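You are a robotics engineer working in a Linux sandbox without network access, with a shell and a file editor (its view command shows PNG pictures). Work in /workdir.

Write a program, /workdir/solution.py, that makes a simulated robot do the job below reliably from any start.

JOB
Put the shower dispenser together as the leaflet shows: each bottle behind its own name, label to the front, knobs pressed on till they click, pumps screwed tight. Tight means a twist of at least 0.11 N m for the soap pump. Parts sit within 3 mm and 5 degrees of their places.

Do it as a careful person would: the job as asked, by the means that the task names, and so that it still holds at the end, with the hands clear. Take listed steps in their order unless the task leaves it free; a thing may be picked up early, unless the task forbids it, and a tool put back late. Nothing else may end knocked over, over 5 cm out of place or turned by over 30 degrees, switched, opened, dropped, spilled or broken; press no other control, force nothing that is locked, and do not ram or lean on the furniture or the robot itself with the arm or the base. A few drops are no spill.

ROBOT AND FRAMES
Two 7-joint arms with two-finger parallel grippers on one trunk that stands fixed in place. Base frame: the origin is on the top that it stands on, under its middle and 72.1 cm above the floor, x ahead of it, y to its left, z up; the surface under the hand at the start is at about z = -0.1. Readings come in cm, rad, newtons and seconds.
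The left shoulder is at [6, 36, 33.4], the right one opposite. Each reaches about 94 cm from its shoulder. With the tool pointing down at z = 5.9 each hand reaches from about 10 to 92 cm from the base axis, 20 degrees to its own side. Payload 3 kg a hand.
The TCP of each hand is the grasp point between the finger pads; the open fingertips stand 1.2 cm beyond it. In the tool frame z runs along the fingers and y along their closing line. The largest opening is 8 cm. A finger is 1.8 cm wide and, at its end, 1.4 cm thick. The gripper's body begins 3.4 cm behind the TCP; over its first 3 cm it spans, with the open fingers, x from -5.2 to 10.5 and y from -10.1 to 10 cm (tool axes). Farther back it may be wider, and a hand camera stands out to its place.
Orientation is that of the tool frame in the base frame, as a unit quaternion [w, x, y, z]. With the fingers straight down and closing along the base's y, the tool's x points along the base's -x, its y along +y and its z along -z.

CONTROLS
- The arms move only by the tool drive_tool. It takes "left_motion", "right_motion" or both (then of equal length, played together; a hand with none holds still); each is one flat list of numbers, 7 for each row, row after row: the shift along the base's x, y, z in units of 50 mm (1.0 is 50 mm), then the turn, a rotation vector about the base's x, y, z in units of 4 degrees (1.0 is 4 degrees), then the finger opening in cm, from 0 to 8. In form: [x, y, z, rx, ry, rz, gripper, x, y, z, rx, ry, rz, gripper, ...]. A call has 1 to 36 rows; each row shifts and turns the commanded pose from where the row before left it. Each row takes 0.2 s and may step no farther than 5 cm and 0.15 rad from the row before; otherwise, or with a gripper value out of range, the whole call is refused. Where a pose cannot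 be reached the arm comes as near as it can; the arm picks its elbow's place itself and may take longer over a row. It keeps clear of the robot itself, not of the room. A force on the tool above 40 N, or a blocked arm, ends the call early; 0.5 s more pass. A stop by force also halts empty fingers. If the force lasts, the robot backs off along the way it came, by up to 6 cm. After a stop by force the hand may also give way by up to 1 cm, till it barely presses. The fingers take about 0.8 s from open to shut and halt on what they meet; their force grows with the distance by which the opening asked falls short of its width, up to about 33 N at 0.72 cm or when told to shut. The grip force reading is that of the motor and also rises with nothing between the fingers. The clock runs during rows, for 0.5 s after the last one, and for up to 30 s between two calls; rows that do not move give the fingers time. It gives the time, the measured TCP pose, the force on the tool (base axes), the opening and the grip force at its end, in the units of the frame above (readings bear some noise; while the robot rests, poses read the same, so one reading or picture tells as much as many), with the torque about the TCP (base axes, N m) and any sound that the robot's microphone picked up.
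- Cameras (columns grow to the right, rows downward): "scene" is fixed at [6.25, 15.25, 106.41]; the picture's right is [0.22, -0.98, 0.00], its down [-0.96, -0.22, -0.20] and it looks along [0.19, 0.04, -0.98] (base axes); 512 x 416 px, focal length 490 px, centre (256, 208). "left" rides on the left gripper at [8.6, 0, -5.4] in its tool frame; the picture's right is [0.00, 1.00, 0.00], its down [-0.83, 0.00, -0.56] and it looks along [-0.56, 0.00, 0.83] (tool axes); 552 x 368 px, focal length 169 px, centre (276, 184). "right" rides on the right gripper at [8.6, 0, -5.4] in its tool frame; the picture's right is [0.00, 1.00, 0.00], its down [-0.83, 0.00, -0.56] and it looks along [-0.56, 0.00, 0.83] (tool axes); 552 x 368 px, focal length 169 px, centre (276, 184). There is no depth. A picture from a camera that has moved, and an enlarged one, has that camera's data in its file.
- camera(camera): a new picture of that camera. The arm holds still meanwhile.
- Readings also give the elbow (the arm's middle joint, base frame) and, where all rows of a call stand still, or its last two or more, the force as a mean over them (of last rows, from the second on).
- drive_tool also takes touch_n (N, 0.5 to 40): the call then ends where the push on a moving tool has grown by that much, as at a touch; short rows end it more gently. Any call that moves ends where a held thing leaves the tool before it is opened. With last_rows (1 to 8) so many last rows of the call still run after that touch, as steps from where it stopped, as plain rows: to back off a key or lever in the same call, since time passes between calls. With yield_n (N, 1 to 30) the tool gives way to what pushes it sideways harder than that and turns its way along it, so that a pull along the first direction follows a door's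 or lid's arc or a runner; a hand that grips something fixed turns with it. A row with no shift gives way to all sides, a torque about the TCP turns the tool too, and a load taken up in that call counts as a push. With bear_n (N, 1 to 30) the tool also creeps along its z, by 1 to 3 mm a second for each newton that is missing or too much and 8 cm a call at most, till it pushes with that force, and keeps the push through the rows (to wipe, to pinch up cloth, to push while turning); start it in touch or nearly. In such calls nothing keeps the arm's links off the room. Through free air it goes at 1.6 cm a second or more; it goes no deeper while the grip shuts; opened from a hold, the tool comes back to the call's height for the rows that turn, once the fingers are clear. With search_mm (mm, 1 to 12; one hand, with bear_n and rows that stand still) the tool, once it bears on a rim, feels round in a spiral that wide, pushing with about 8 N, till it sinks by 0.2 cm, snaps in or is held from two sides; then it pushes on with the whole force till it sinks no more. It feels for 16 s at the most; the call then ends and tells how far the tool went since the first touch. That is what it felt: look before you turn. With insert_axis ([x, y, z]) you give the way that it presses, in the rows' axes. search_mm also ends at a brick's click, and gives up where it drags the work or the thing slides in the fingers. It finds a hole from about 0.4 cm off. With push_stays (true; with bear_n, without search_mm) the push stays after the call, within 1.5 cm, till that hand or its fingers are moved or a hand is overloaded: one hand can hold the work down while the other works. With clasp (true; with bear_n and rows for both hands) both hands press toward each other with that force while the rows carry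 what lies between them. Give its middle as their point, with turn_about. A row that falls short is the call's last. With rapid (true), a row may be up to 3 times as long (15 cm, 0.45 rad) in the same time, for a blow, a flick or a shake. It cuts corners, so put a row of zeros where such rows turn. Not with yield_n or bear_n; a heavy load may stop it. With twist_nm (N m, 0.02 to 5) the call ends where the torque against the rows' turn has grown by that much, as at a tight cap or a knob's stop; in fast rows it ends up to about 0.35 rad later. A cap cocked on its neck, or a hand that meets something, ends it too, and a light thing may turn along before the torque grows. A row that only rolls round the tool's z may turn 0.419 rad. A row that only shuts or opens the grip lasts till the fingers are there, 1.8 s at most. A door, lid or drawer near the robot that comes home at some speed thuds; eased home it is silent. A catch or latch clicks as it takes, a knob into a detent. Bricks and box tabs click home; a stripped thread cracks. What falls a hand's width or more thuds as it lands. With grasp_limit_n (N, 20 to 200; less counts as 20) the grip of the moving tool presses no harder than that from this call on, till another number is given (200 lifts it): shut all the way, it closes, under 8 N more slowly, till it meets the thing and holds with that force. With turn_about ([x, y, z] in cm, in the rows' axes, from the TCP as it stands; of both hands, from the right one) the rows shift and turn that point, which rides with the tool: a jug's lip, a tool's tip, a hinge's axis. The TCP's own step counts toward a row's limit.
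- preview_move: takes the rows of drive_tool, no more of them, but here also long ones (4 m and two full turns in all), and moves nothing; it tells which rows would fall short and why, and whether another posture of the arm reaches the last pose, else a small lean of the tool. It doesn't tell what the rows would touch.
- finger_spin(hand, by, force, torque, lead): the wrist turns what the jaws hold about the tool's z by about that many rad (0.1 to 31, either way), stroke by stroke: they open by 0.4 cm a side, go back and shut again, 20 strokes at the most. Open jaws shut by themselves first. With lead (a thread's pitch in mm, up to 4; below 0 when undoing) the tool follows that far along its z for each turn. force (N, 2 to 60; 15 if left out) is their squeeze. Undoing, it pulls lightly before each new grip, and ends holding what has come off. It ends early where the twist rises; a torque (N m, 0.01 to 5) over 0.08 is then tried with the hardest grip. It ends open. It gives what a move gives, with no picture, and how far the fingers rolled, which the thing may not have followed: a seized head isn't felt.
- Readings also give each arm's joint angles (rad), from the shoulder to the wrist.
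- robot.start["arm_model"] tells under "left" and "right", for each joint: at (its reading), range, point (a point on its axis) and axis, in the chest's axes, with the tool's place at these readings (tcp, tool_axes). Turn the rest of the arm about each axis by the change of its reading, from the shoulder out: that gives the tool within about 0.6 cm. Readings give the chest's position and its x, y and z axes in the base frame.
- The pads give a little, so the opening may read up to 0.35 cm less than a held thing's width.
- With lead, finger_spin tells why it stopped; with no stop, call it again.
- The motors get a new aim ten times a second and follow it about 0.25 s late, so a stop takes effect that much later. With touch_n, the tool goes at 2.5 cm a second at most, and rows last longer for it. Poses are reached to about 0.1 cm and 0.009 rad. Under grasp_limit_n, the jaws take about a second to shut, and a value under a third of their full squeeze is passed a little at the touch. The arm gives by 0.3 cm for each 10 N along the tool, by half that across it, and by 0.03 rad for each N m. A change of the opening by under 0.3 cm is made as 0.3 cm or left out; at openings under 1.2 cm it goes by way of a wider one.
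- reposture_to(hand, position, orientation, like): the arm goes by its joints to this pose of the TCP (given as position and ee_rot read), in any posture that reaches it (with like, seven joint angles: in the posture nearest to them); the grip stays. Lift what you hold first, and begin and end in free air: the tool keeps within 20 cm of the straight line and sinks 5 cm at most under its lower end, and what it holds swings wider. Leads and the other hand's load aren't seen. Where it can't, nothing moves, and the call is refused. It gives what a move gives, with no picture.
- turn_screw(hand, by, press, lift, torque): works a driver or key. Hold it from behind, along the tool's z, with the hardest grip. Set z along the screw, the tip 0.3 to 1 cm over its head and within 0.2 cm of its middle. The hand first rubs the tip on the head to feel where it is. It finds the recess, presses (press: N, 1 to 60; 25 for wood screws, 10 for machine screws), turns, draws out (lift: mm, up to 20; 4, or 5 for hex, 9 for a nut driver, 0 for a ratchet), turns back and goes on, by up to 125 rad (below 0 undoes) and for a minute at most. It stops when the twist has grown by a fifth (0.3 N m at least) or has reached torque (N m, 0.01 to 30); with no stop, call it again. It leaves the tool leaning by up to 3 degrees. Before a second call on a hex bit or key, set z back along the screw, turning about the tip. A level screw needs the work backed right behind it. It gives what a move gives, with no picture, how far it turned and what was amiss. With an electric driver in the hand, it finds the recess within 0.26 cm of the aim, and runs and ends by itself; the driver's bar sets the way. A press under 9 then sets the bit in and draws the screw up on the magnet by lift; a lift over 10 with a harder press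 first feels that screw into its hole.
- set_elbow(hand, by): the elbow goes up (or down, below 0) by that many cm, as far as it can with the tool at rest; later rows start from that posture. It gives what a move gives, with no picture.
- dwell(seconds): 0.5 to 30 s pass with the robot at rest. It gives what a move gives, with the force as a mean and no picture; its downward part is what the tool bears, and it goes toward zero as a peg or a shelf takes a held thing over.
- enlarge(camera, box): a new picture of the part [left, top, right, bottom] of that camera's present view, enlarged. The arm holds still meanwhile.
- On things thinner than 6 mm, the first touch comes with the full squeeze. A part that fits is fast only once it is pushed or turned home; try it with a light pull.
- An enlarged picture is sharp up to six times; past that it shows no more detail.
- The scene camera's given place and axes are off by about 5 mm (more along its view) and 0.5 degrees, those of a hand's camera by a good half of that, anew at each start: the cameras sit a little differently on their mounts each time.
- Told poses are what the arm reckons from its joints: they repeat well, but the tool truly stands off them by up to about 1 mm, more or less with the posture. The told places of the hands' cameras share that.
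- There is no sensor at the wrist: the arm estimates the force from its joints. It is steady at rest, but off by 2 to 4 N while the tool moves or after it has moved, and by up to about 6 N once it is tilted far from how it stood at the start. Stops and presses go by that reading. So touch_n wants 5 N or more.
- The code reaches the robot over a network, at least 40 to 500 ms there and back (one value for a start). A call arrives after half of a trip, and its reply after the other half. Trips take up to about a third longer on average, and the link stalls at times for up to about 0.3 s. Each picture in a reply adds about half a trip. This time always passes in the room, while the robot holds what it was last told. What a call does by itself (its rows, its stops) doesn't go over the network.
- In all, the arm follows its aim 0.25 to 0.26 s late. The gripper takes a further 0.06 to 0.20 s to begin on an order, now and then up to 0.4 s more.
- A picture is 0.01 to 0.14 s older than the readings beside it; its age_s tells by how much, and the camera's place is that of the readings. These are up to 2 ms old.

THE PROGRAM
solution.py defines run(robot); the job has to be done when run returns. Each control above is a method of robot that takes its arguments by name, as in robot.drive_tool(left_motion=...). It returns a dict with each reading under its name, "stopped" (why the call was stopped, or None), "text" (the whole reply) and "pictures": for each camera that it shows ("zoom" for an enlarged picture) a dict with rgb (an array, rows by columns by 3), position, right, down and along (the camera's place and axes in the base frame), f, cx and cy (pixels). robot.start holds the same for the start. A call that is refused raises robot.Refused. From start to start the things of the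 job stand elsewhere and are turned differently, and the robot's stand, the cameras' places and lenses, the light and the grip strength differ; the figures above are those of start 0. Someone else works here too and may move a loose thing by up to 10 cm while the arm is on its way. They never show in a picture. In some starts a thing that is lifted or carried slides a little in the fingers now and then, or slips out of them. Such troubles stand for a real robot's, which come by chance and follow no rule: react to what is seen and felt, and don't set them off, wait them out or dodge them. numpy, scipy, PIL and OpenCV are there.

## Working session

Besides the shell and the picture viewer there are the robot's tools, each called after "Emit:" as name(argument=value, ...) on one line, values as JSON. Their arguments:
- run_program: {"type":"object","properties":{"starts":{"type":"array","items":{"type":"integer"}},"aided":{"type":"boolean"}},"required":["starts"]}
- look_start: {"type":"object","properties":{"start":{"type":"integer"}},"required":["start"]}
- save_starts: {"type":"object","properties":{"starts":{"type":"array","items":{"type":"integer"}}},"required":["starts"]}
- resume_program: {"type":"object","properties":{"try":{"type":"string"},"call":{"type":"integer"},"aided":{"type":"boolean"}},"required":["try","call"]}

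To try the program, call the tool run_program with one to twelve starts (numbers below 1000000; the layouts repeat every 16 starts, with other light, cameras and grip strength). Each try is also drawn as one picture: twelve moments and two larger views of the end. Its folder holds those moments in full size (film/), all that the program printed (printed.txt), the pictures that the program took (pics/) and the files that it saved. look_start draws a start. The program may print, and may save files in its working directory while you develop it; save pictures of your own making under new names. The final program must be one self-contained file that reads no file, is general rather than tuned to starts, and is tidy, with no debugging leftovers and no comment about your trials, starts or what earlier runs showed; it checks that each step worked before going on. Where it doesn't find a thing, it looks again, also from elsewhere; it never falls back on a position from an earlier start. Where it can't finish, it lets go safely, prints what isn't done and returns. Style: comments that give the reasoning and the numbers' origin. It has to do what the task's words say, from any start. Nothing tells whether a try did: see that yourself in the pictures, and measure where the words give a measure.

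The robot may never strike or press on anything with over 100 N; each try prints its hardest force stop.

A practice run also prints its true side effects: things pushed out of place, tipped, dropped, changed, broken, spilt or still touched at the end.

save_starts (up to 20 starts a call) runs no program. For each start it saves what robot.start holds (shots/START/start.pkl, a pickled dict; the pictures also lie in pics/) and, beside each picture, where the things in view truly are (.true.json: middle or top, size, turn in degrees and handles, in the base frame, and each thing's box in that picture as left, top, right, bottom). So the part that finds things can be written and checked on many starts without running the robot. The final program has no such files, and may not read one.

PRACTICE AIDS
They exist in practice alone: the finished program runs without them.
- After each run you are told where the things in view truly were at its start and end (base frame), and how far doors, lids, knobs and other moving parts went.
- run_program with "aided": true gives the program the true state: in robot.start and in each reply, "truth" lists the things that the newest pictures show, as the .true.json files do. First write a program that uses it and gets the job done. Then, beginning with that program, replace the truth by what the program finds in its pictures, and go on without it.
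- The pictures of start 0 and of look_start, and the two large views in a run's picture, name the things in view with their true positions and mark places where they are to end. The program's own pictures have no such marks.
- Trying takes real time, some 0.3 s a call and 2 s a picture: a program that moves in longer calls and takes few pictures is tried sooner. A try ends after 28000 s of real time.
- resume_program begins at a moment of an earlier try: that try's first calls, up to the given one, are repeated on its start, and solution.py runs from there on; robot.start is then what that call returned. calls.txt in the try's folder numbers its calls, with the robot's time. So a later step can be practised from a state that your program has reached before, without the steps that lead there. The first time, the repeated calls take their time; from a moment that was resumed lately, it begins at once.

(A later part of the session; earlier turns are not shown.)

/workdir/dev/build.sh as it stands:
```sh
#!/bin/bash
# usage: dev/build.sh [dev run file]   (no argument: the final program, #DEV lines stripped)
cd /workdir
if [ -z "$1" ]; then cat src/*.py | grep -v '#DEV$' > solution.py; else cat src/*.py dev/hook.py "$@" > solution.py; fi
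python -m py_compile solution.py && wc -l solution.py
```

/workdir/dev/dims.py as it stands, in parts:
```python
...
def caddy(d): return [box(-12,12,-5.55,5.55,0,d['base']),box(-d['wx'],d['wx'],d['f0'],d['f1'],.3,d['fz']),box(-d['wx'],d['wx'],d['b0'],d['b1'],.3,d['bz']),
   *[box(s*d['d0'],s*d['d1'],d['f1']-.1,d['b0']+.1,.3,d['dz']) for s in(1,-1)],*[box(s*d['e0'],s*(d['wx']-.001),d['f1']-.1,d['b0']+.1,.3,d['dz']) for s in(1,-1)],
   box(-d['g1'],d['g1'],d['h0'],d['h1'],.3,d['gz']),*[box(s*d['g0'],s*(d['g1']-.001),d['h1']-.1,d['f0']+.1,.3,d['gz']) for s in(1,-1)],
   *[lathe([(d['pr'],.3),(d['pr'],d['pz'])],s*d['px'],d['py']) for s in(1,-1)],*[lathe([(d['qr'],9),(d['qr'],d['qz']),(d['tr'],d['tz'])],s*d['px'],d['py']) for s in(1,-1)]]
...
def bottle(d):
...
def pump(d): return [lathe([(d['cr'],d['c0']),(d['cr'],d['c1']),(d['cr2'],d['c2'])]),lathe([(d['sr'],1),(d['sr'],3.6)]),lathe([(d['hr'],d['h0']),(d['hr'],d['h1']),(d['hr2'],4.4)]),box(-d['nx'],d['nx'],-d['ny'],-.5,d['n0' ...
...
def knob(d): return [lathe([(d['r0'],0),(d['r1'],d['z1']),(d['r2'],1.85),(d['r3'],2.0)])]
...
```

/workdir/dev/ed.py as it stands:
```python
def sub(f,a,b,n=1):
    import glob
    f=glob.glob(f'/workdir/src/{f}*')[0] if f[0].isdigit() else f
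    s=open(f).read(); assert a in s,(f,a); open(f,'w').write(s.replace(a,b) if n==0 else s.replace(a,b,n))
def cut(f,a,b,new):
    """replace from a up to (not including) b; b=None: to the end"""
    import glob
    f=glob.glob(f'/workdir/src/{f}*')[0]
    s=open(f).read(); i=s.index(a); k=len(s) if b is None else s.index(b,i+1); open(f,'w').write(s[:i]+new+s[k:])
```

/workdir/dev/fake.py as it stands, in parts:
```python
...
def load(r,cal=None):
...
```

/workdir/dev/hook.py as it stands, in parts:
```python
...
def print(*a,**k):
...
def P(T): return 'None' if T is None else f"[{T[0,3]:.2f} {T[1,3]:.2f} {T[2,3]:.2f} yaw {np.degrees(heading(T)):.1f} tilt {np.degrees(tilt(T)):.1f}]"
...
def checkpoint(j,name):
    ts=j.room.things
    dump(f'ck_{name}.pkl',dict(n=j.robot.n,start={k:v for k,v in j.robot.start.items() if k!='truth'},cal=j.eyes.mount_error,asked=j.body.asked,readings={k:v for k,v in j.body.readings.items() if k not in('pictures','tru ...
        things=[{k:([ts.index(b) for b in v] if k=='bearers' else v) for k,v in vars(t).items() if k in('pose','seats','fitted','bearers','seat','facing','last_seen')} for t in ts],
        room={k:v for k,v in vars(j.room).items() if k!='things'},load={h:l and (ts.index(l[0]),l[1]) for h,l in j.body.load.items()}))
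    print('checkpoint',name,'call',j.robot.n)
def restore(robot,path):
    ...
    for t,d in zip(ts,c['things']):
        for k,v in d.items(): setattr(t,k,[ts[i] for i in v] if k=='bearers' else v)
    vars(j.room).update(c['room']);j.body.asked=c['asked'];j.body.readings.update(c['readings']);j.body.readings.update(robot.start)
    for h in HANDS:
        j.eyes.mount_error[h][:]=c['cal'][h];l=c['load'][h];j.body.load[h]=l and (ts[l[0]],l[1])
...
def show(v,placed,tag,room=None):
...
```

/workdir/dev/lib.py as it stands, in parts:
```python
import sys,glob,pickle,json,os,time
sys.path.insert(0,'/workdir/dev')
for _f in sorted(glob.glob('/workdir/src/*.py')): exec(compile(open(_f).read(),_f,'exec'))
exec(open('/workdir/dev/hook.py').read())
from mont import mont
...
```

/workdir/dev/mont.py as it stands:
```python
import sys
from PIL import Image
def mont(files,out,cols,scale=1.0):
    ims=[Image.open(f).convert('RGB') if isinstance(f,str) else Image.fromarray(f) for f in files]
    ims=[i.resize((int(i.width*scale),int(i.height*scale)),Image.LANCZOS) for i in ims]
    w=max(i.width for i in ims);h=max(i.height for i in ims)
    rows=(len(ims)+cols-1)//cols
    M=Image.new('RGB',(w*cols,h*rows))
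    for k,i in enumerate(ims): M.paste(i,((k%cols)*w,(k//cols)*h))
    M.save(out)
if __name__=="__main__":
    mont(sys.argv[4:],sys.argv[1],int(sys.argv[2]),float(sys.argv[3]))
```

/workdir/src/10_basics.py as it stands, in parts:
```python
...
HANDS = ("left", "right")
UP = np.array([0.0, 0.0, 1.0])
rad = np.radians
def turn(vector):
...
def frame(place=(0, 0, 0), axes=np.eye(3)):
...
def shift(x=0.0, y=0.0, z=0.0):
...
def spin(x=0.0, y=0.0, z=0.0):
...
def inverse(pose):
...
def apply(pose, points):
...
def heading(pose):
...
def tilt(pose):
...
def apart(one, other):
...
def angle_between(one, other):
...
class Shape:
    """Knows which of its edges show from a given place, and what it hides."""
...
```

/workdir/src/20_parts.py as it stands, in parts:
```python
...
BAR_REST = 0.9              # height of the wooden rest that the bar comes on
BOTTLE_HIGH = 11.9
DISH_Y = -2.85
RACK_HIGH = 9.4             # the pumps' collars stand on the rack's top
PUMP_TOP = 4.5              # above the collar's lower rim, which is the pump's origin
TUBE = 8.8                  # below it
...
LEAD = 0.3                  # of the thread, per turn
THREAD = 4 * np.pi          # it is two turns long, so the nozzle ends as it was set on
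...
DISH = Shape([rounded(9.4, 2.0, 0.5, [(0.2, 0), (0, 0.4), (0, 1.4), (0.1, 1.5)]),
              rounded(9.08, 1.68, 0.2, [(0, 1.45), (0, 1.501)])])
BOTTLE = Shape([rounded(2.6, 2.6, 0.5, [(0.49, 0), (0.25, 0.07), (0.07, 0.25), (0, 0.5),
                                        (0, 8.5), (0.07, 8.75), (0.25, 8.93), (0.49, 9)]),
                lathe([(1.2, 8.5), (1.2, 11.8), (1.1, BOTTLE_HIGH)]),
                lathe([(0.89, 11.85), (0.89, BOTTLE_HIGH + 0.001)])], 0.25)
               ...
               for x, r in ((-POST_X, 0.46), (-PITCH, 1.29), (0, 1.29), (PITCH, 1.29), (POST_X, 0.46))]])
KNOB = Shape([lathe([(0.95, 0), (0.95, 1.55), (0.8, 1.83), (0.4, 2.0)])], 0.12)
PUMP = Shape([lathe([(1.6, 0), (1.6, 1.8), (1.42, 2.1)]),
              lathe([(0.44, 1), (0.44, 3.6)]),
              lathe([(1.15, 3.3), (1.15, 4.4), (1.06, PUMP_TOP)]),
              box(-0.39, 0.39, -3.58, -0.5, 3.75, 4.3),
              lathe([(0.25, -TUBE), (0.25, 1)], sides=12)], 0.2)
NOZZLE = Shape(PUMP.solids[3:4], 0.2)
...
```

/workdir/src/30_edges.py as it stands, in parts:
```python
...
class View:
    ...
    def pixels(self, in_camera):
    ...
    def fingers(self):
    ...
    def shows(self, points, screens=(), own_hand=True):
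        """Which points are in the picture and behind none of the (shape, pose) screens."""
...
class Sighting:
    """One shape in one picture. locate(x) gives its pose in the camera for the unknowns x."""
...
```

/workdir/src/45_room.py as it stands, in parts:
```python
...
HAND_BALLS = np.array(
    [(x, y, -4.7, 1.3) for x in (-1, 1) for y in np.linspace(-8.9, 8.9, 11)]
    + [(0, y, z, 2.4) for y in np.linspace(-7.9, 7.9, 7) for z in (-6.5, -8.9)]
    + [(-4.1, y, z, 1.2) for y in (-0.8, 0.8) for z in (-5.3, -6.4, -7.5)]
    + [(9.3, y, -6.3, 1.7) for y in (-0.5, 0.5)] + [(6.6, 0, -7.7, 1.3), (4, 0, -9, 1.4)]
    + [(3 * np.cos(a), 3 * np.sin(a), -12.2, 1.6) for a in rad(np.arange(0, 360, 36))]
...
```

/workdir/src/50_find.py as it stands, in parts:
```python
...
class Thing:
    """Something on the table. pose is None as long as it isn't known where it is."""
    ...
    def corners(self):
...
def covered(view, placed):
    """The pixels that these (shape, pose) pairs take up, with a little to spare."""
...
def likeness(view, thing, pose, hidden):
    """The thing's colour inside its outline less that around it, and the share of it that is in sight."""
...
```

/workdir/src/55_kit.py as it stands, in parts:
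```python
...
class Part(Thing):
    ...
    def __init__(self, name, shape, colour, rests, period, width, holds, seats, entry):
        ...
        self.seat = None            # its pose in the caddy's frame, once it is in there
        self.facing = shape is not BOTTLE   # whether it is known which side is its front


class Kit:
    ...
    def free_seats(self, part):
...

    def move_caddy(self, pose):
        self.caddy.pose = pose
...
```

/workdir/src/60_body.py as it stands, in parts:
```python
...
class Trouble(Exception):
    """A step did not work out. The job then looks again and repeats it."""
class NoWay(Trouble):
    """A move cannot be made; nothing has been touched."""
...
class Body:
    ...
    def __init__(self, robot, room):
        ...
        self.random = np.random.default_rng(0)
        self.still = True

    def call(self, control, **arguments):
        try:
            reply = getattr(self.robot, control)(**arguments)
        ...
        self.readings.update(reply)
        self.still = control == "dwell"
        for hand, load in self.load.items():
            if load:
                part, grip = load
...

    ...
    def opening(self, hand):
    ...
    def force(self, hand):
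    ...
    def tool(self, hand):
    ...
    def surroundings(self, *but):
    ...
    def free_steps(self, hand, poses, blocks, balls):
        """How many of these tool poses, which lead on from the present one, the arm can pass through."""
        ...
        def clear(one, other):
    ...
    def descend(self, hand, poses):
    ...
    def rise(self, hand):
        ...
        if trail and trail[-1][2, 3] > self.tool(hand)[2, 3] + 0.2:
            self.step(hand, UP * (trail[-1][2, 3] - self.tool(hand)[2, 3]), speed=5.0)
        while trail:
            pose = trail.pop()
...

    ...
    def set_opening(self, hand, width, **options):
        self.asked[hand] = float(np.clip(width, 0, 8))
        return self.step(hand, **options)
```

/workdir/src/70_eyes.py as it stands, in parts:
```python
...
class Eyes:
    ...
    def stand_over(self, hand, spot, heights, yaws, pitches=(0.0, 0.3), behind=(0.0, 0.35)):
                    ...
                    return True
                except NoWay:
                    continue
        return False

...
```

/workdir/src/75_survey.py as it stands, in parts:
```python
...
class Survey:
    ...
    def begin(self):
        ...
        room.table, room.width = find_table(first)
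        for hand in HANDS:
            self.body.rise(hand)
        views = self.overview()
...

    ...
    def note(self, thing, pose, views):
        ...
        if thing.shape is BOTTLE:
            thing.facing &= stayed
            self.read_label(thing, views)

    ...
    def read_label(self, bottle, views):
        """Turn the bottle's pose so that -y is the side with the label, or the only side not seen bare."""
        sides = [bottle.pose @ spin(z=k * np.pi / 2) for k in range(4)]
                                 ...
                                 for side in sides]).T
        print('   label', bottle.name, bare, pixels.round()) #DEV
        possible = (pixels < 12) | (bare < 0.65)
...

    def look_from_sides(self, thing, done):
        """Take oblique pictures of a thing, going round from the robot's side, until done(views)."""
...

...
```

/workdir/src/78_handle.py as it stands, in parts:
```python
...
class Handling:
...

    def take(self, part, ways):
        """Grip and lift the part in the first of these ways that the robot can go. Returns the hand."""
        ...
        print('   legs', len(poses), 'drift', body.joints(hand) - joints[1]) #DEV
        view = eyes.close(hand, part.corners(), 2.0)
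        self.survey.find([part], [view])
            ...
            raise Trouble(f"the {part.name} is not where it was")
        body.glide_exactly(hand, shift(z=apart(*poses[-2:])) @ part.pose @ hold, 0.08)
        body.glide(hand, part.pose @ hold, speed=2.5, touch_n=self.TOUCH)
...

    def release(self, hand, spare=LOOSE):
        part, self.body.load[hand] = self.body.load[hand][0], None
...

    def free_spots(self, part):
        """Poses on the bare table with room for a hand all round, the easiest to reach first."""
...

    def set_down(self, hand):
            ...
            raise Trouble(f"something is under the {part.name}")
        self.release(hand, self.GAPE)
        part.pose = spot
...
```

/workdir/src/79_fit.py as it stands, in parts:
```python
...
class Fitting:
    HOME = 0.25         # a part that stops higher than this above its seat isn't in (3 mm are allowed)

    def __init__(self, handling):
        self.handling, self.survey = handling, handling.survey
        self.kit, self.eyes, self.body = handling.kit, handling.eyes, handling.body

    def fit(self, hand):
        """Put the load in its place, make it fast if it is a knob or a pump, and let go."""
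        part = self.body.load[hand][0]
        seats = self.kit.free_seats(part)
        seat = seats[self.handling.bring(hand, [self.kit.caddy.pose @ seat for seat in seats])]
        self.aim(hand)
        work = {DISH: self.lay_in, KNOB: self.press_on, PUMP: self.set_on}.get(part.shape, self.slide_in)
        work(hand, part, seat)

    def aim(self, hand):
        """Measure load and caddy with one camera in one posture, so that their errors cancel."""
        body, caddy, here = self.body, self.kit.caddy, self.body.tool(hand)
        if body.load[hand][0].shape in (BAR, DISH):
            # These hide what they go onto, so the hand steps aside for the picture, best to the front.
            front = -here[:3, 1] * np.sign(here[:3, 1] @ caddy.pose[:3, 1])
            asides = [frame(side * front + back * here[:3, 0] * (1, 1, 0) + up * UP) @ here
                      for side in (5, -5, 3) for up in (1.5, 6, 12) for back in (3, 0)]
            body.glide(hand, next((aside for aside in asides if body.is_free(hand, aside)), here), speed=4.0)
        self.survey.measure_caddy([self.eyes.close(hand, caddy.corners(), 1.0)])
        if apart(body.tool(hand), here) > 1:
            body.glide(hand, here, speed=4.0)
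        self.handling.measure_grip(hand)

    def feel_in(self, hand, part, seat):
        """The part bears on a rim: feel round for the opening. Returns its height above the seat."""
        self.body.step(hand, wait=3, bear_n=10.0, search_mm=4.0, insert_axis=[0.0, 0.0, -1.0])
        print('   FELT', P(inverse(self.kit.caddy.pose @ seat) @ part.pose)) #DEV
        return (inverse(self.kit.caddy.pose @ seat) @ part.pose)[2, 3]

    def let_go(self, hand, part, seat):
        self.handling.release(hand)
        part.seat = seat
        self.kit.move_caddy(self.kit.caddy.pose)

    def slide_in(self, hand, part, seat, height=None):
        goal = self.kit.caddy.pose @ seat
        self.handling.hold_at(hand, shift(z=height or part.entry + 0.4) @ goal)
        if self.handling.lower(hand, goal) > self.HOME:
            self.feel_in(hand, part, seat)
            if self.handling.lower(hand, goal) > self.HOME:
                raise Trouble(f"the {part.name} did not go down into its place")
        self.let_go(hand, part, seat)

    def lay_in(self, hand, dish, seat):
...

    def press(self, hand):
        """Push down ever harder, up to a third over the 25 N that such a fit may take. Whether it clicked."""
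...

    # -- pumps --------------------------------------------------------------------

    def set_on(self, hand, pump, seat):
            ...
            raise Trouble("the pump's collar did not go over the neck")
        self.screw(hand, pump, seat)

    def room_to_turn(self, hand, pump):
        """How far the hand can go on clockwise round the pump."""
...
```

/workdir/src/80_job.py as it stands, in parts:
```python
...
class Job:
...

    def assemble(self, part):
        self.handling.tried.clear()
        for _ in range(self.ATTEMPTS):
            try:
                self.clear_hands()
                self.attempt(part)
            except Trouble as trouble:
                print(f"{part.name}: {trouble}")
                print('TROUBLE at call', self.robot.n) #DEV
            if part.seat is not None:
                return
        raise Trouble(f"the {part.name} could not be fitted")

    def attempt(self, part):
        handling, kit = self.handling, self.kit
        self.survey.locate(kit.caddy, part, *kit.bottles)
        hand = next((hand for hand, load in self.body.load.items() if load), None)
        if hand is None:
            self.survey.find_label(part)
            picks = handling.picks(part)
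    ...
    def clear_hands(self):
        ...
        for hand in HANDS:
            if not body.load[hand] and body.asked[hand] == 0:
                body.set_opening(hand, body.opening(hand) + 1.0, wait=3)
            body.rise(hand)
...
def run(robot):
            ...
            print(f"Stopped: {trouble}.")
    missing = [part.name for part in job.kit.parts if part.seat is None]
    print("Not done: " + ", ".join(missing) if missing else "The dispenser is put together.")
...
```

```bash
cd /workdir && cat > /tmp/e.py <<'E'
import sys; sys.path.insert(0,'/workdir/dev')
from ed import *
# kit
sub('55','''        self.facing = shape is not BOTTLE   # whether it is known which side is its front
''','''        self.done = False           # seen in its seat and, for a knob or a pump, made fast
        self.clicked = False        # of a knob
        self.turned = 0.0           # of a pump: how far down its thread it is (rad)
        self.clues = np.zeros(4)    # of a bottle, for each side from the front on: 1 has the label, -1 is bare

    @property
    def facing(self):
        """Whether it is known which side is its front."""
        return self.shape is not BOTTLE or self.clues[0] > self.clues[1:].max() + 0.3
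''')
sub('55','''    def move_caddy(self, pose):''','''    def put(self, part, seat):
        part.seat, part.pose = seat, self.caddy.pose @ seat

    def move_caddy(self, pose):''')
# body
sub('60','''        self.still = True

''','''        self.still = True
        self.heard = ""

''')
sub('60','''        self.still = control == "dwell"
''','''        self.still = control == "dwell"
        self.heard += "".join(line for line in reply["text"].splitlines() if line.startswith("heard"))
''')
sub('60','''            self.step(hand, UP * (trail[-1][2, 3] - self.tool(hand)[2, 3]), speed=5.0)
''','''            # No part weighs near 12 N, so a load that pulls back that hard is caught on something.
            guard = {"touch_n": 12.0} if self.load[hand] else {}
            if self.step(hand, UP * (trail[-1][2, 3] - self.tool(hand)[2, 3]), speed=5.0, **guard)["stopped"] and guard:
                raise Trouble(f"the {self.release(hand).name} is stuck")
''')
sub('60','''        return self.step(hand, **options)
''','''        return self.step(hand, **options)

    def release(self, hand, spare=1.0):
        """Let go of the load, and return it."""
        part, self.load[hand] = self.load[hand][0], None
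        self.set_opening(hand, part.width + spare, wait=3)
        return part
''')
# survey
sub('75','''            thing.facing &= stayed
''','''            thing.clues *= stayed
''')
cut('75','''        print('   label', bottle.name''','''    def look_from_sides''','''        # A few pixels can mislead; some hundreds settle it.
        clues = (1 - 2 * bare) * np.minimum(pixels / 400, 1)
        clues = np.where(np.abs(clues) > 0.8 * np.abs(bottle.clues), clues, bottle.clues)
        print('   label', bottle.name, bare, pixels.round(), clues) #DEV
        front = int(np.argmax(clues + (0.1, 0, 0, 0)))
        bottle.pose, bottle.clues = sides[front], np.roll(clues, -front)

''')
sub('75','''is the side with the label, or the only side not seen bare."""''','''is the side most likely to have the label."""''')
s=open('/workdir/src/75_survey.py').read().rstrip('\n')+'''

    def view_seated(self, part):
        """A close picture of a part in the caddy: from the front, but a pump from the side, where its nozzle shows."""
        front = heading(self.kit.caddy.pose) + np.pi / 2
        sides, behind = ((55, 70, 85), (0.1, 0.3)) if part.shape is PUMP else ((5, 20, 40), (0.45, 0.65))
        for hand in sorted(HANDS, key=lambda hand: apart(self.body.tool(hand), part.pose)):
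            if self.eyes.stand_over(hand, part.middle, (25, 30), front + rad(np.outer((1, -1), sides).ravel()),
                                    (-0.1, 0.2), behind):
                self.measure_caddy([self.eyes.close(hand, self.kit.caddy.corners(), 1.0)])
                return self.eyes.close(hand, part.corners()[part.corners()[:, 2] > part.pose[2, 3] - 1], 1.5)
        raise NoWay(f"no hand can get a view of the {part.name}")

    def nozzle_lag(self, pump, view):
        """How far a seated pump has stayed behind the turn that the fingers gave it."""
        body = [(Shape(PUMP.solids[:3]), pump.pose)]
        hidden = view.robot | covered(view, body + [(PUMP, other.pose) for other in self.kit.pumps
                                                    if other.seat is not None and other is not pump])
        nozzle = Thing("nozzle", NOZZLE, "dark", [])
        sighting = Sighting(view, NOZZLE, lambda x: inverse(view.pose) @ pump.pose @ spin(z=x[0]), body)
        # The nozzle meets a finger at 47 degrees, so it cannot lag much more than that.
        angles = rad(np.arange(-16, 65, 2))
        scores = [sighting.support([angle]) + np.prod(likeness(view, nozzle, pump.pose @ spin(z=angle), hidden))
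                  for angle in angles]
        print('   nozzle', np.round(scores, 1)[::2]) #DEV
        return fit([sighting], [1.0], (0.2, 0), angles[[np.argmax(scores)]])[0]

    def is_in_seat(self, part, view):
        """Whether the picture shows the part where it should be, within the 3 mm and 5 degrees allowed."""
        spread = (0.5, 0.5, 0.2, 0.02, 0.02, 0.1 if part.period else 0)
        pose, support = self.eyes.measure(part, part.pose, [view], spread, (0.5, 0.2, 0))
        print('   seat', part.name, P(inverse(part.pose) @ pose), round(support, 2)) #DEV
        show(view, [(part.shape, pose)], 'seat', self.room) #DEV
        planned = part.pose
        if part.shape is BOTTLE:
            self.read_label(part, [view])
        return support > 0.35 and apart(pose, planned) < 0.3 and angle_between(pose, part.pose) < rad(5)


'''
open('/workdir/src/75_survey.py','w').write(s)
# handling
cut('78','''    def take(self''','''        view = eyes.close(hand, part.corners(), 2.0)''','''    def approach(self, part, ways):
        """Bring open fingers over the part, in the first of these ways that the robot can go: (hand, hold)."""
        body = self.body
        for cost, hand, hold, joints in self.best_first(ways):
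            print('take', part.name, hand, round(cost, 2), P(hold), joints[0]) #DEV
            poses = self.come_near(hand, self.way_in(hand, part, part.pose, hold, joints, self.GAPE))
            if poses:
                break
        else:
            raise NoWay(f"the {part.name} is out of reach")
        body.set_opening(hand, part.width + self.GAPE)
        for gone in self.survey.review(self.eyes.wide(hand)):
            raise Trouble(f"the {gone.name} is not where it was")
        body.descend(hand, poses[:-1])
        print('   legs', len(poses), 'drift', body.joints(hand) - joints[1]) #DEV
        return hand, hold

    def grip(self, hand, part, hold):
        """Go down to the hold from straight above it, and shut the fingers."""
        body, goal = self.body, part.pose @ hold
        body.glide_exactly(hand, shift(z=body.tool(hand)[2, 3] - goal[2, 3]) @ goal, 0.08)
        body.glide(hand, goal, speed=2.5, touch_n=self.TOUCH)
        grip = inverse(body.tool(hand)) @ part.pose
        body.set_opening(hand, 0, wait=3)
        print('   width', body.opening(hand)) #DEV
        if not -0.5 < body.opening(hand) - part.width < 0.3:
            raise Trouble(f"the fingers did not close on the {part.name}")
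        body.load[hand] = part, grip

    def take(self, part, ways):
        """Grip and lift the part. Returns the hand."""
        body, eyes, planned = self.body, self.eyes, part.pose
        hand, hold = self.approach(part, ways)
''')
cut('78','''        body.glide_exactly(hand, shift(z=apart''','''        body.rise(hand)''','''        self.grip(hand, part, hold)
''')
cut('78','''    def release(self''','''    def free_spots''','')
sub('78','self.release(hand, self.GAPE)','self.body.release(hand, self.GAPE)')
# fitting
cut('79','''    def fit(self''','''    def aim(self''','''    def fit(self, hand):
        """Put the load in its place, make it fast if it is a knob or a pump, and let go."""
        part = self.body.load[hand][0]
        seats = self.kit.free_seats(part)
        seat = seats[self.handling.bring(hand, [self.kit.caddy.pose @ seat for seat in seats])]
        self.aim(hand)
        work = {DISH: self.lay_in, KNOB: self.press_on, PUMP: self.set_on}.get(part.shape, self.slide_in)
        work(hand, part, seat)
        self.body.release(hand, self.handling.LOOSE)

    def fasten(self, part):
        """Come back to a knob or a pump that is in its place, but still loose."""
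        handling = self.handling
        hand, hold = handling.approach(part, handling.picks(part))
        self.survey.measure_caddy([self.eyes.close(hand, self.kit.caddy.corners(), 1.0)])
        if part.shape is PUMP:
            handling.grip(hand, part, hold)
            self.screw(hand, part)
            self.body.release(hand, handling.LOOSE)
        else:
            # Shut fingertips on its top cannot slide along it, as a grip can.
            self.body.set_opening(hand, 0, wait=3)
            tips = frame(apply(part.pose, (0, 0, KNOB_HIGH + 0.5)), self.body.tool(hand)[:3, :3])
            self.body.glide_exactly(hand, tips @ shift(z=-FINGERTIP))
            self.press(hand, part, self.body.force(hand))

    def check(self, part):
        """See whether the part is in its seat, and fast if it has to be."""
        view, fast = self.survey.view_seated(part), part.clicked or part.shape is not KNOB
        if part.shape is PUMP:
            lag = self.survey.nozzle_lag(part, view)
            self.turn(part, -lag)
            print('   lag', round(lag, 2), 'turned', round(part.turned, 2)) #DEV
            fast = lag > self.OVERRUN / 3
        if not self.survey.is_in_seat(part, view):
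            print('   NOT IN SEAT') #DEV
        part.done = fast

''')
cut('79','''    def let_go(self''','''    def slide_in''','')
sub('79','''        self.let_go(hand, part, seat)
''','''        self.kit.put(part, seat)
''')
cut('79','''    def press(self''','''    # -- pumps''','''    def press(self, hand, knob, unloaded):
        """Push down step by step until it clicks, up to a third over the 25 N that such a fit may take."""
        body = self.body
        for _ in range(18):
            push = body.force(hand) - unloaded
            print('   press', body.tool(hand)[:3, 3], push, body.heard) #DEV
            if "snap" in body.heard or push[2] > 31:
                break
            # It needs a straight push, and a stretched arm strays sideways as it presses.
            body.step(hand, (*(self.GIVE * push)[:2], -0.13), speed=0.7)
        knob.clicked = "snap" in body.heard
        body.step(hand, self.GIVE * (body.force(hand) - unloaded), speed=2.5)
        print('   eased', body.tool(hand)[:3, 3], body.force(hand) - unloaded, body.heard) #DEV

    def press_on(self, hand, knob, seat):
        goal = self.kit.caddy.pose @ seat
        self.handling.hold_at(hand, shift(z=knob.entry + 0.3) @ goal)
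        unloaded, self.body.heard = self.body.force(hand), ""
        # Its bore is a sliding fit that takes about 10 N.
        if self.handling.lower(hand, goal, force=12.0, speed=0.6) > 1.0 and self.feel_in(hand, knob, seat) > 1.0:
            raise Trouble("the knob did not find its pin")
        self.kit.put(knob, seat)
        self.press(hand, knob, unloaded)

''')
sub('79','''        self.screw(hand, pump, seat)
''','''        self.kit.put(pump, seat)
        pump.turned = 0.0
        self.screw(hand, pump)
''')
cut('79','''    def room_to_turn''',None,'''    def turn(self, pump, angle):
        """Note that the pump has gone on down its thread."""
        pump.turned += angle
        self.kit.put(pump, pump.seat @ shift(z=-LEAD * angle / (2 * np.pi)) @ spin(z=-angle))

    def room_to_turn(self, hand, pump, way):
        """How far the hand can go round the pump: clockwise (way 1), which tightens, or back (-1)."""
        body, arm, axis = self.body, self.body.arms[hand], frame(pump.pose[:3, 3])
        here = body.tool(hand)
        most = abs((arm.high if way > 0 else arm.low)[6] - body.joints(hand)[6]) - 0.2
        if tilt(here) < np.pi - 0.1:
            most = min(most, 0.65)      # a leaning hand would swing the whole arm round
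        poses = [axis @ spin(z=-way * angle) @ inverse(axis) @ here for angle in np.arange(0.1, most, 0.1)]
        return 0.1 * body.free_steps(hand, poses, body.surroundings(pump), HAND_BALLS)

    def shift_grip(self, hand, pump):
        """Let go, pass over the nozzle, and take the head again with the wrist wound back."""
        body = self.body
        body.release(hand, self.handling.GAPE)
        body.step(hand, 2.4 * UP, speed=5.0)
        above = shift(z=2.4) @ pump.pose @ pump.holds[0][1]
        skew = heading(body.tool(hand)) - heading(above)
        if tilt(body.tool(hand)) < np.pi - 0.05:
            body.glide(hand, above @ spin(z=-skew), speed=4.0)
        # The nozzle may point to either side of the hand, so the holds are half a turn apart.
        back = self.room_to_turn(hand, pump, -1)
        back -= (skew + back) % np.pi
        if back < 0.3:
            raise Trouble("the hand has no room to turn the pump")
        body.step(hand, twist=back * UP, rate=1.5)
        self.handling.grip(hand, pump, pump.holds[0][1] @ spin(z=-skew - back))

    def screw(self, hand, pump):
        """Turn the pump to its thread's end and on, so that the fingers, at their full grip, slip round its head.

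        That takes about 0.4 N m, and it shows afterwards as a lag of the nozzle. The torque estimate is off by
        0.2 N m, too much to tell 0.11 by, so it only guards against a much harder stop."""
        body = self.body
        end = THREAD if pump.turned < THREAD else pump.turned + np.pi
        while pump.turned < end + self.OVERRUN - 0.05:
            # The overrun is made slowly and in one grip.
            last = pump.turned > end - 0.25
            wanted = end + (self.OVERRUN if last else -0.15) - pump.turned
            leaning = pump.turned > 0 and tilt(body.tool(hand)) < np.pi - 0.1
            if leaning or self.room_to_turn(hand, pump, 1) < (wanted if last else 0.3):
                self.shift_grip(hand, pump)
            angle, before = min(self.room_to_turn(hand, pump, 1), wanted), body.tool(hand)
            # The thread takes the collar under a light push.
            push = {"bear_n": 5.0} if pump.turned == 0 or end > THREAD else {}
            stopped = body.step(hand, -UP * LEAD * angle / (2 * np.pi), -angle * UP, rate=0.3 if last or end > THREAD else 0.74,
                                twist_nm=0.8 if last else 0.5, turn_about=(pump.pose - before)[:3, 3].tolist(), **push)["stopped"]
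            angle = (heading(before) - heading(body.tool(hand)) + 0.3) % (2 * np.pi) - 0.3
            print('   turned', round(pump.turned + angle, 2), stopped, P(inverse(self.kit.caddy.pose) @ pump.pose), body.force(hand), body.readings[f'{hand}_ft_torque']) #DEV
            self.turn(pump, angle)
            if stopped or angle < 0.05:
                break


''')
sub('79','''(3 mm are allowed)
''','''(3 mm are allowed)
    GIVE = np.array([0.015, 0.015, 0.03])       # cm by which the arm yields to a newton
    OVERRUN = 0.5       # rad past the thread's end: plain to see, yet the nozzle stays clear of the fingers
''')
sub('20','''BOTTLE_HIGH = 11.9
''','''BOTTLE_HIGH = 11.9
KNOB_HIGH = 2.0
FINGERTIP = 1.2             # beyond the grasp point
''')
sub('20','(0.4, 2.0)])]','(0.4, KNOB_HIGH)])]')
cut('80','''    def assemble''','''    def attempt''','''    def assemble(self, part):
        self.handling.tried.clear()
        for _ in range(self.ATTEMPTS):
            try:
                self.clear_hands()
                if part.seat is None:
                    self.place(part)
                elif part.shape is PUMP or (part.shape is KNOB and not part.clicked):
                    self.fitting.fasten(part)
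                if part.seat is not None:
                    self.fitting.check(part)
            except Trouble as trouble:
                print(f"{part.name}: {trouble}")
                print('TROUBLE at call', self.robot.n) #DEV
            if part.done:
                return
        raise Trouble(f"the {part.name} could not be fitted")

''')
sub('80','def attempt(','def place(')
sub('80','''        except NoWay:
            if part.shape is PUMP:''','''        except NoWay:
            if part.shape is PUMP or part.seat is not None:''')
sub('80','''            if not body.load[hand] and body.asked[hand] == 0:
''','''            # What is in its seat may be fast there, and must not be pulled on.
            if body.load[hand] and body.load[hand][0].seat is not None:
                body.release(hand)
            if not body.load[hand] and body.asked[hand] == 0:
''')
sub('80','''        for hand in HANDS:
            if self.body.load[hand]:''','''        self.clear_hands()
        for hand in HANDS:
            if self.body.load[hand]:''')
sub('80','if part.seat is None]','if not part.done]')
sub('/workdir/dev/hook.py',"'facing','last_seen')","'done','clicked','turned','clues','last_seen')")
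sub('/workdir/dev/hook.py',"for k,v in d.items(): setattr(t,k,[ts[i] for i in v] if k=='bearers' else v)","""for k,v in d.items():
            if k=='facing': t.clues=np.array([1.,0,0,0])*v; t.done=d.get('seat') is not None
            else: setattr(t,k,[ts[i] for i in v] if k=='bearers' else v)""")
E
python /tmp/e.py && cat > dev/r1.py <<'E'
def run(robot):
    j=restore(robot,'/workdir/runs/025_start8/ck_5.pkl')
    for part in j.kit.parts[5:9]:
        checkpoint(j, j.kit.parts.index(part))
        j.assemble(part)
E
dev/build.sh dev/r1.py; grep -m3 "heard" runs/025_start8/trace.txt | cut -c150-400
```

```text
2239 solution.py
.17, -0.01, -0.14] w 1.75 34.7 heard: snap | stopped in row 8 (left hand): the force on the tool changed by as much as was asked; the commanded pose now lies on the row's line, as far along as the tool got
0.22, -0.21, 0.24] w 1.82 34.9 heard: snap | stopped in row 7 (right hand): the force on the tool changed by as much as was asked; the commanded pose now lies on the row's line, as far along as the tool got
] w 0.0 24.9 heard: pop, pop, thud, thud | stopped in row 11 (right hand): the held thing left the tool; the commanded pose is now the measured one
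```

Emit:
resume_program(try="025_start8", call=261, aided=true)

```text
start 8: the program ran to its end; ended at 776 s after 227 calls; force stops 0; side effects: none; picture: runs/026_start8/film.png
truly, at the start (base frame, cm): dispenser caddy middle [40.2, -17.0, 6.0], turned -62.0 degrees; drip dish middle [25.0, -39.6, 0.7], turned -99.0 degrees; shampoo bottle middle [14.1, 10.0, 5.9], turned -45.0 degrees; conditioner bottle middle [28.1, 12.0, 5.9], turned -112.0 degrees; body wash bottle middle [20.8, -5.3, 5.9], turned -48.0 degrees; locking bar middle [37.4, 12.0, 1.3], turned -86.0 degrees; lock knob middle [33.9, -34.9, 1.0], turned -89.0 degrees; lock knob middle [32.4, -46.9, 1.0], turned -60.0 degrees; soap pump middle [40.9, -37.9, 7.2], turned -86.0 degrees; soap pump middle [41.4, -44.9, 7.2], turned -86.0 degrees; soap pump middle [41.8, -51.9, 7.2], turned -86.0 degrees; leaflet middle [61.7, -17.3, 13.2], turned -86.0 degrees
truly, at the end (base frame, cm): dispenser caddy middle [40.2, -17.0, 6.0], turned -62.0 degrees; drip dish middle [37.8, -18.3, 1.5], turned 118.0 degrees; shampoo bottle middle [39.0, -9.9, 6.7], turned 116.0 degrees; conditioner bottle middle [42.2, -15.9, 6.7], turned -64.0 degrees; body wash bottle middle [45.4, -21.9, 6.7], turned -63.0 degrees; locking bar middle [42.2, -15.9, 10.2], turned -62.0 degrees; lock knob middle [37.2, -6.4, 11.6], turned -89.0 degrees; lock knob middle [47.3, -25.4, 11.6], turned -1.0 degrees; soap pump middle [41.3, -16.3, 8.7], turned -64.0 degrees; soap pump middle [38.1, -10.3, 8.7], turned -64.0 degrees; soap pump middle [41.8, -51.9, 7.2], turned -86.0 degrees; leaflet middle [61.7, -17.3, 13.2], turned -86.0 degrees
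checkpoint 5 call 261
checkpoint 6 call 308
checkpoint 7 call 344
checkpoint 8 call 417
```

```bash
cd /workdir && cut -c1-200 runs/026_start8/log.txt; python dev/mont.py /tmp/m.png 2 1 runs/026_start8/*seat*
```

```text
checkpoint 5 call 261
take knob left 1.0 [0.00 0.00 1.50 yaw 140.0 tilt 171.4] [ 1.25  1.05 -0.06  1.29 -0.04  0.67  0.57]
   legs 2 drift [-0.    0.    0.01 -0.01  0.    0.01  0.  ]
find knob 0.78 [33.84 -34.79 0.11 yaw -0.3 tilt 0.0]
   width 1.77
   grip [-0.01  0.08  0.03] [-0.46 -1.25 -0.  ] 0.83
   legs 2 drift [-0.01 -0.    0.01  0.   -0.01 -0.    0.01] [ 0.94  0.2  -0.01  2.41 -0.04  0.41  0.22]
   caddy [0.09 0.05 -0.04 yaw 0.5 tilt 0.0] 0.73
   grip [ 0.08  0.02 -0.04] [-0.28 -0.03 -0.  ] 0.84
   lowered [-0.04 0.07 0.53 yaw -0.2 tilt 0.4] [0.2 0.6 0.1] True
   press [37.2  -6.34 12.6 ] [0.7 0.  1.2] 
   press [37.2  -6.35 12.6 ] [-2.4  5.2  4.7] 
   press [37.2  -6.34 12.49] [-0.8  1.   3.7] 
   press [37.2  -6.34 12.49] [-1.6  2.4  7.8] 
   press [37.2  -6.34 12.48] [-2.5  3.3 10.3] 
   press [37.17 -6.3  12.36] [0.  2.4 8.6] 
   press [37.17 -6.3  12.35] [-0.6  0.5 10.8] 
   press [37.17 -6.29 12.33] [-1.8  2.1 15.6] 
   press [37.16 -6.32 12.26] [-2.1  2.6 16.7] 
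   press [37.16 -6.32 12.26] [ 0.2  1.3 16.8] 
   press [37.16 -6.32 12.25] [-1.   0.7 21. ] 
   press [37.13 -6.3  12.19] [-2.8  1.8 22.3] heard: snap
   eased [37.12 -6.3  12.19] [ 1.7 -1.7  8.5] heard: snap
   caddy [-0.01 -0.01 -0.02 yaw -0.1 tilt 0.0] 0.73
   seat knob [0.02 0.05 0.05 yaw -0.0 tilt 0.6] 0.73
checkpoint 6 call 308
take knob right 1.84 [0.00 0.00 1.50 yaw -170.0 tilt 180.0] [-0.56  0.33 -0.13  2.83 -1.42 -0.04  0.57]
   legs 3 drift [ 0.01 -0.   -0.01  0.    0.01 -0.   -0.01]
find knob 0.83 [32.33 -46.82 0.12 yaw 1.2 tilt 0.0]
   width 1.82
   grip [ 0.1  -0.03 -0.  ] [ 0.12 -0.86  0.  ] 0.87
   legs 2 drift [-0.07 -0.    0.07  0.   -0.   -0.    0.  ] [-0.08 -0.    0.34  2.64 -0.02  0.52 -0.92]
   caddy [-0.10 -0.03 0.02 yaw 0.2 tilt 0.0] 0.74
   grip [-0.02  0.   -0.01] [-0.06 -0.14 -0.  ] 0.81
   lowered [-0.05 -0.04 0.17 yaw -0.0 tilt 0.2] [-0.7  0.  -1. ] True
   press [ 47.25 -25.33  12.29] [-0.2  1.1 -1.1] heard: snap
   eased [ 47.25 -25.33  12.29] [-0.8 -1.8 -0.9] heard: snap
   caddy [0.03 -0.05 0.03 yaw 0.0 tilt 0.0] 0.74
   seat knob [0.07 -0.03 0.01 yaw -0.0 tilt 0.1] 0.81
checkpoint 7 call 344
take pump right 0.48 [0.00 0.00 4.00 yaw -90.0 tilt 180.0] [-0.05 -0.14  0.    2.86 -0.    0.42 -0.11]
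   legs 2 drift [-0.   -0.    0.   -0.    0.    0.01 -0.  ]
find pump 0.67 [41.85 -37.85 9.50 yaw -86.0 tilt 0.0]
   width 2.23
   grip [ 0.   -0.05 -0.  ] [-0.45  0.32 -0.4 ] 0.78
   legs 2 drift [-0.02  0.    0.02 -0.    0.01  0.   -0.01] [ 0.48 -0.31  0.04  2.6   0.    0.84  0.02]
   caddy [0.07 0.01 0.04 yaw -0.0 tilt 0.0] 0.75
   grip [-0.03  0.    0.02] [-0.11  0.85  0.29] 0.79
   lowered [0.06 0.04 0.03 yaw -0.3 tilt 0.1] [-0.2 -0.7  1.2] False
   caddy [0.01 -0.04 0.01 yaw 0.0 tilt 0.0] 0.75
   grip [ 0.   -0.01  0.  ] [-0.18 -0.01  0.04] 0.79
   lowered [0.05 0.06 0.01 yaw -0.3 tilt 0.1] [-0.9  0.1  1.9] True
   turned 1.8 None [0.06 2.14 11.41 yaw -103.4 tilt 0.1] [0.2 2.8 4.8] [-0.2, -0.08, 0.04]
   width 2.23
   turned 4.9 None [-0.00 2.24 11.29 yaw 79.0 tilt 0.3] [ 0.  -0.5  0.7] [0.19, -0.09, 0.09]
   width 2.23
   turned 8.1 None [-0.04 2.26 11.11 yaw -104.3 tilt 0.1] [-1.6  0.2  3.3] [0.14, -0.21, 0.23]
   width 2.23
   turned 11.21 None [-0.13 2.19 10.98 yaw 78.0 tilt 0.3] [0.3 1.8 2.6] [0.1, -0.21, 0.18]
   width 2.23
   turned 12.41 None [-0.09 2.19 10.93 yaw 8.9 tilt 0.5] [-2.4  0.5  1.1] [0.16, -0.05, 0.24]
   turned 13.06 None [-0.11 2.26 10.87 yaw -28.6 tilt 0.3] [-0.8 -0.1 -1.1] [0.02, -0.16, 0.34]
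   caddy [-0.06 -0.03 -0.02 yaw 0.0 tilt 0.0] 0.7
   nozzle [0.1 0.3 0.3 0.3 0.3 0.3 0.2 0.4 0.3 0.5 0.8 0.9 0.6 0.4 0.3 0.2 0.3 0.3 0.3 0.3 0.4]
   lag 0.46 turned 12.61
   seat pump [-0.01 0.02 -0.03 yaw -0.2 tilt 0.4] 0.8
checkpoint 8 call 417
take pump right 0.34 [0.00 0.00 4.00 yaw -90.0 tilt 180.0] [-0.12 -0.1  -0.12  2.81 -0.03  0.43 -0.25]
   legs 2 drift [ 0.    0.   -0.01 -0.   -0.    0.    0.  ]
find pump 0.69 [42.31 -44.83 9.49 yaw -86.1 tilt 0.0]
   width 2.23
   grip [-0.03 -0.06  0.02] [ 0.25  1.02 -0.34] 0.8
   legs 2 drift [-0.03  0.    0.03 -0.    0.01  0.   -0.01] [ 0.67 -0.3   0.    2.6  -0.    0.83  0.19]
   caddy [0.04 0.06 0.01 yaw -0.0 tilt 0.0] 0.74
   grip [ 0.04 -0.01 -0.07] [-0.19 -0.5   0.48] 0.79
   lowered [-0.06 -0.06 0.04 yaw 0.3 tilt 0.5] [-0.4  0.1  1.5] False
   caddy [0.00 -0.00 -0.00 yaw 0.0 tilt 0.0] 0.73
   grip [ 0.01 -0.    0.04] [ 0.08  0.59 -0.21] 0.79
   lowered [-0.05 0.15 0.03 yaw -0.3 tilt 0.3] [-0.9 -0.7  2.6] True
   turned 1.6 None [-6.72 2.15 11.47 yaw -92.0 tilt 0.5] [-0.9  1.3  5.9] [0.14, -0.08, 0.17]
   width 2.23
   turned 4.81 None [-6.82 2.25 11.25 yaw 84.8 tilt 0.5] [-2.4  0.7  3.1] [-0.01, -0.15, 0.01]
   width 2.23
   turned 7.91 None [-6.81 2.23 11.11 yaw -93.0 tilt 0.3] [-0.4  0.5  0.5] [0.03, -0.05, 0.09]
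   width 2.23
   turned 11.11 None [-6.86 2.25 10.98 yaw 83.4 tilt 0.1] [-2.6  0.7  2.1] [0.06, -0.15, 0.05]
   width 2.23
   turned 12.42 None [-6.80 2.23 10.91 yaw 9.0 tilt 0.5] [-3.3 -0.3  0.8] [0.17, -0.13, 0.29]
   turned 13.06 None [-6.83 2.24 10.87 yaw -27.7 tilt 0.2] [-0.4 -0.1  0.5] [0.03, -0.23, 0.33]
   caddy [-0.02 -0.03 -0.02 yaw 0.0 tilt 0.0] 0.71
   nozzle [0.2 0.4 0.3 0.3 0.3 0.4 0.2 0.3 0.4 0.5 0.8 0.8 0.5 0.3 0.2 0.3 0.3 0.3 0.3 0.3 0.2]
   lag 0.45 turned 12.61
   seat pump [-0.02 0.01 0.00 yaw -0.0 tilt 0.3] 0.8
```

View /tmp/m.png

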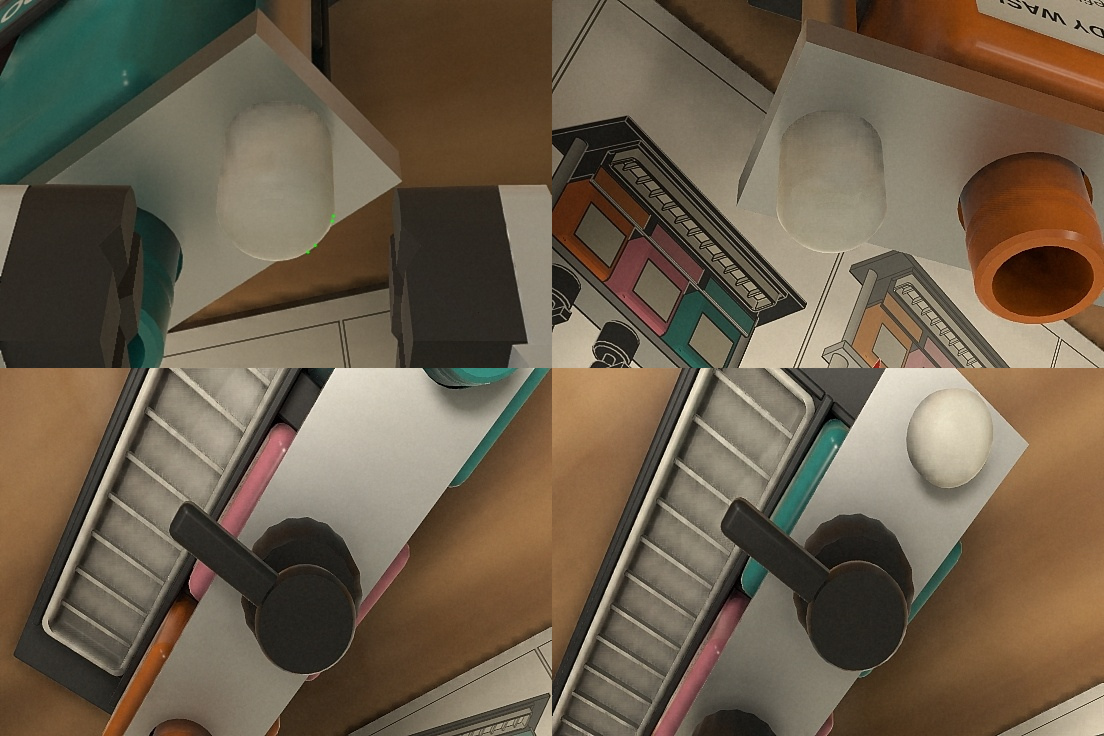

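```bash
cd /workdir && cat > /tmp/e.py <<'E'
import sys; sys.path.insert(0,'/workdir/dev')
from ed import *
sub('75','''                self.measure_caddy([self.eyes.close(hand, self.kit.caddy.corners(), 1.0)])
                return''','''                self.body.set_opening(hand, 8)
                self.measure_caddy([self.eyes.close(hand, self.kit.caddy.corners(), 1.0)])
                return''')
sub('75',"'seat', self.room)","'seat')")
sub('80','''                print('TROUBLE at call', self.robot.n) #DEV
''','''                print('TROUBLE at call', self.robot.n) #DEV
                checkpoint(self, f't{self.robot.n}') #DEV
''')
sub('/workdir/dev/hook.py',"print('checkpoint',name,'call',j.robot.n)","print('checkpoint',name,'call',j.robot.n) #DEV")
sub('/workdir/dev/hook.py',"asked=j.body.asked,","asked=j.body.asked,trail=j.body.trail,")
sub('/workdir/dev/hook.py',"j.body.asked=c['asked'];","j.body.asked=c['asked'];j.body.trail=c.get('trail',j.body.trail);")
E
python /tmp/e.py && dev/build.sh dev/r0.py
```

```text
2236 solution.py
```

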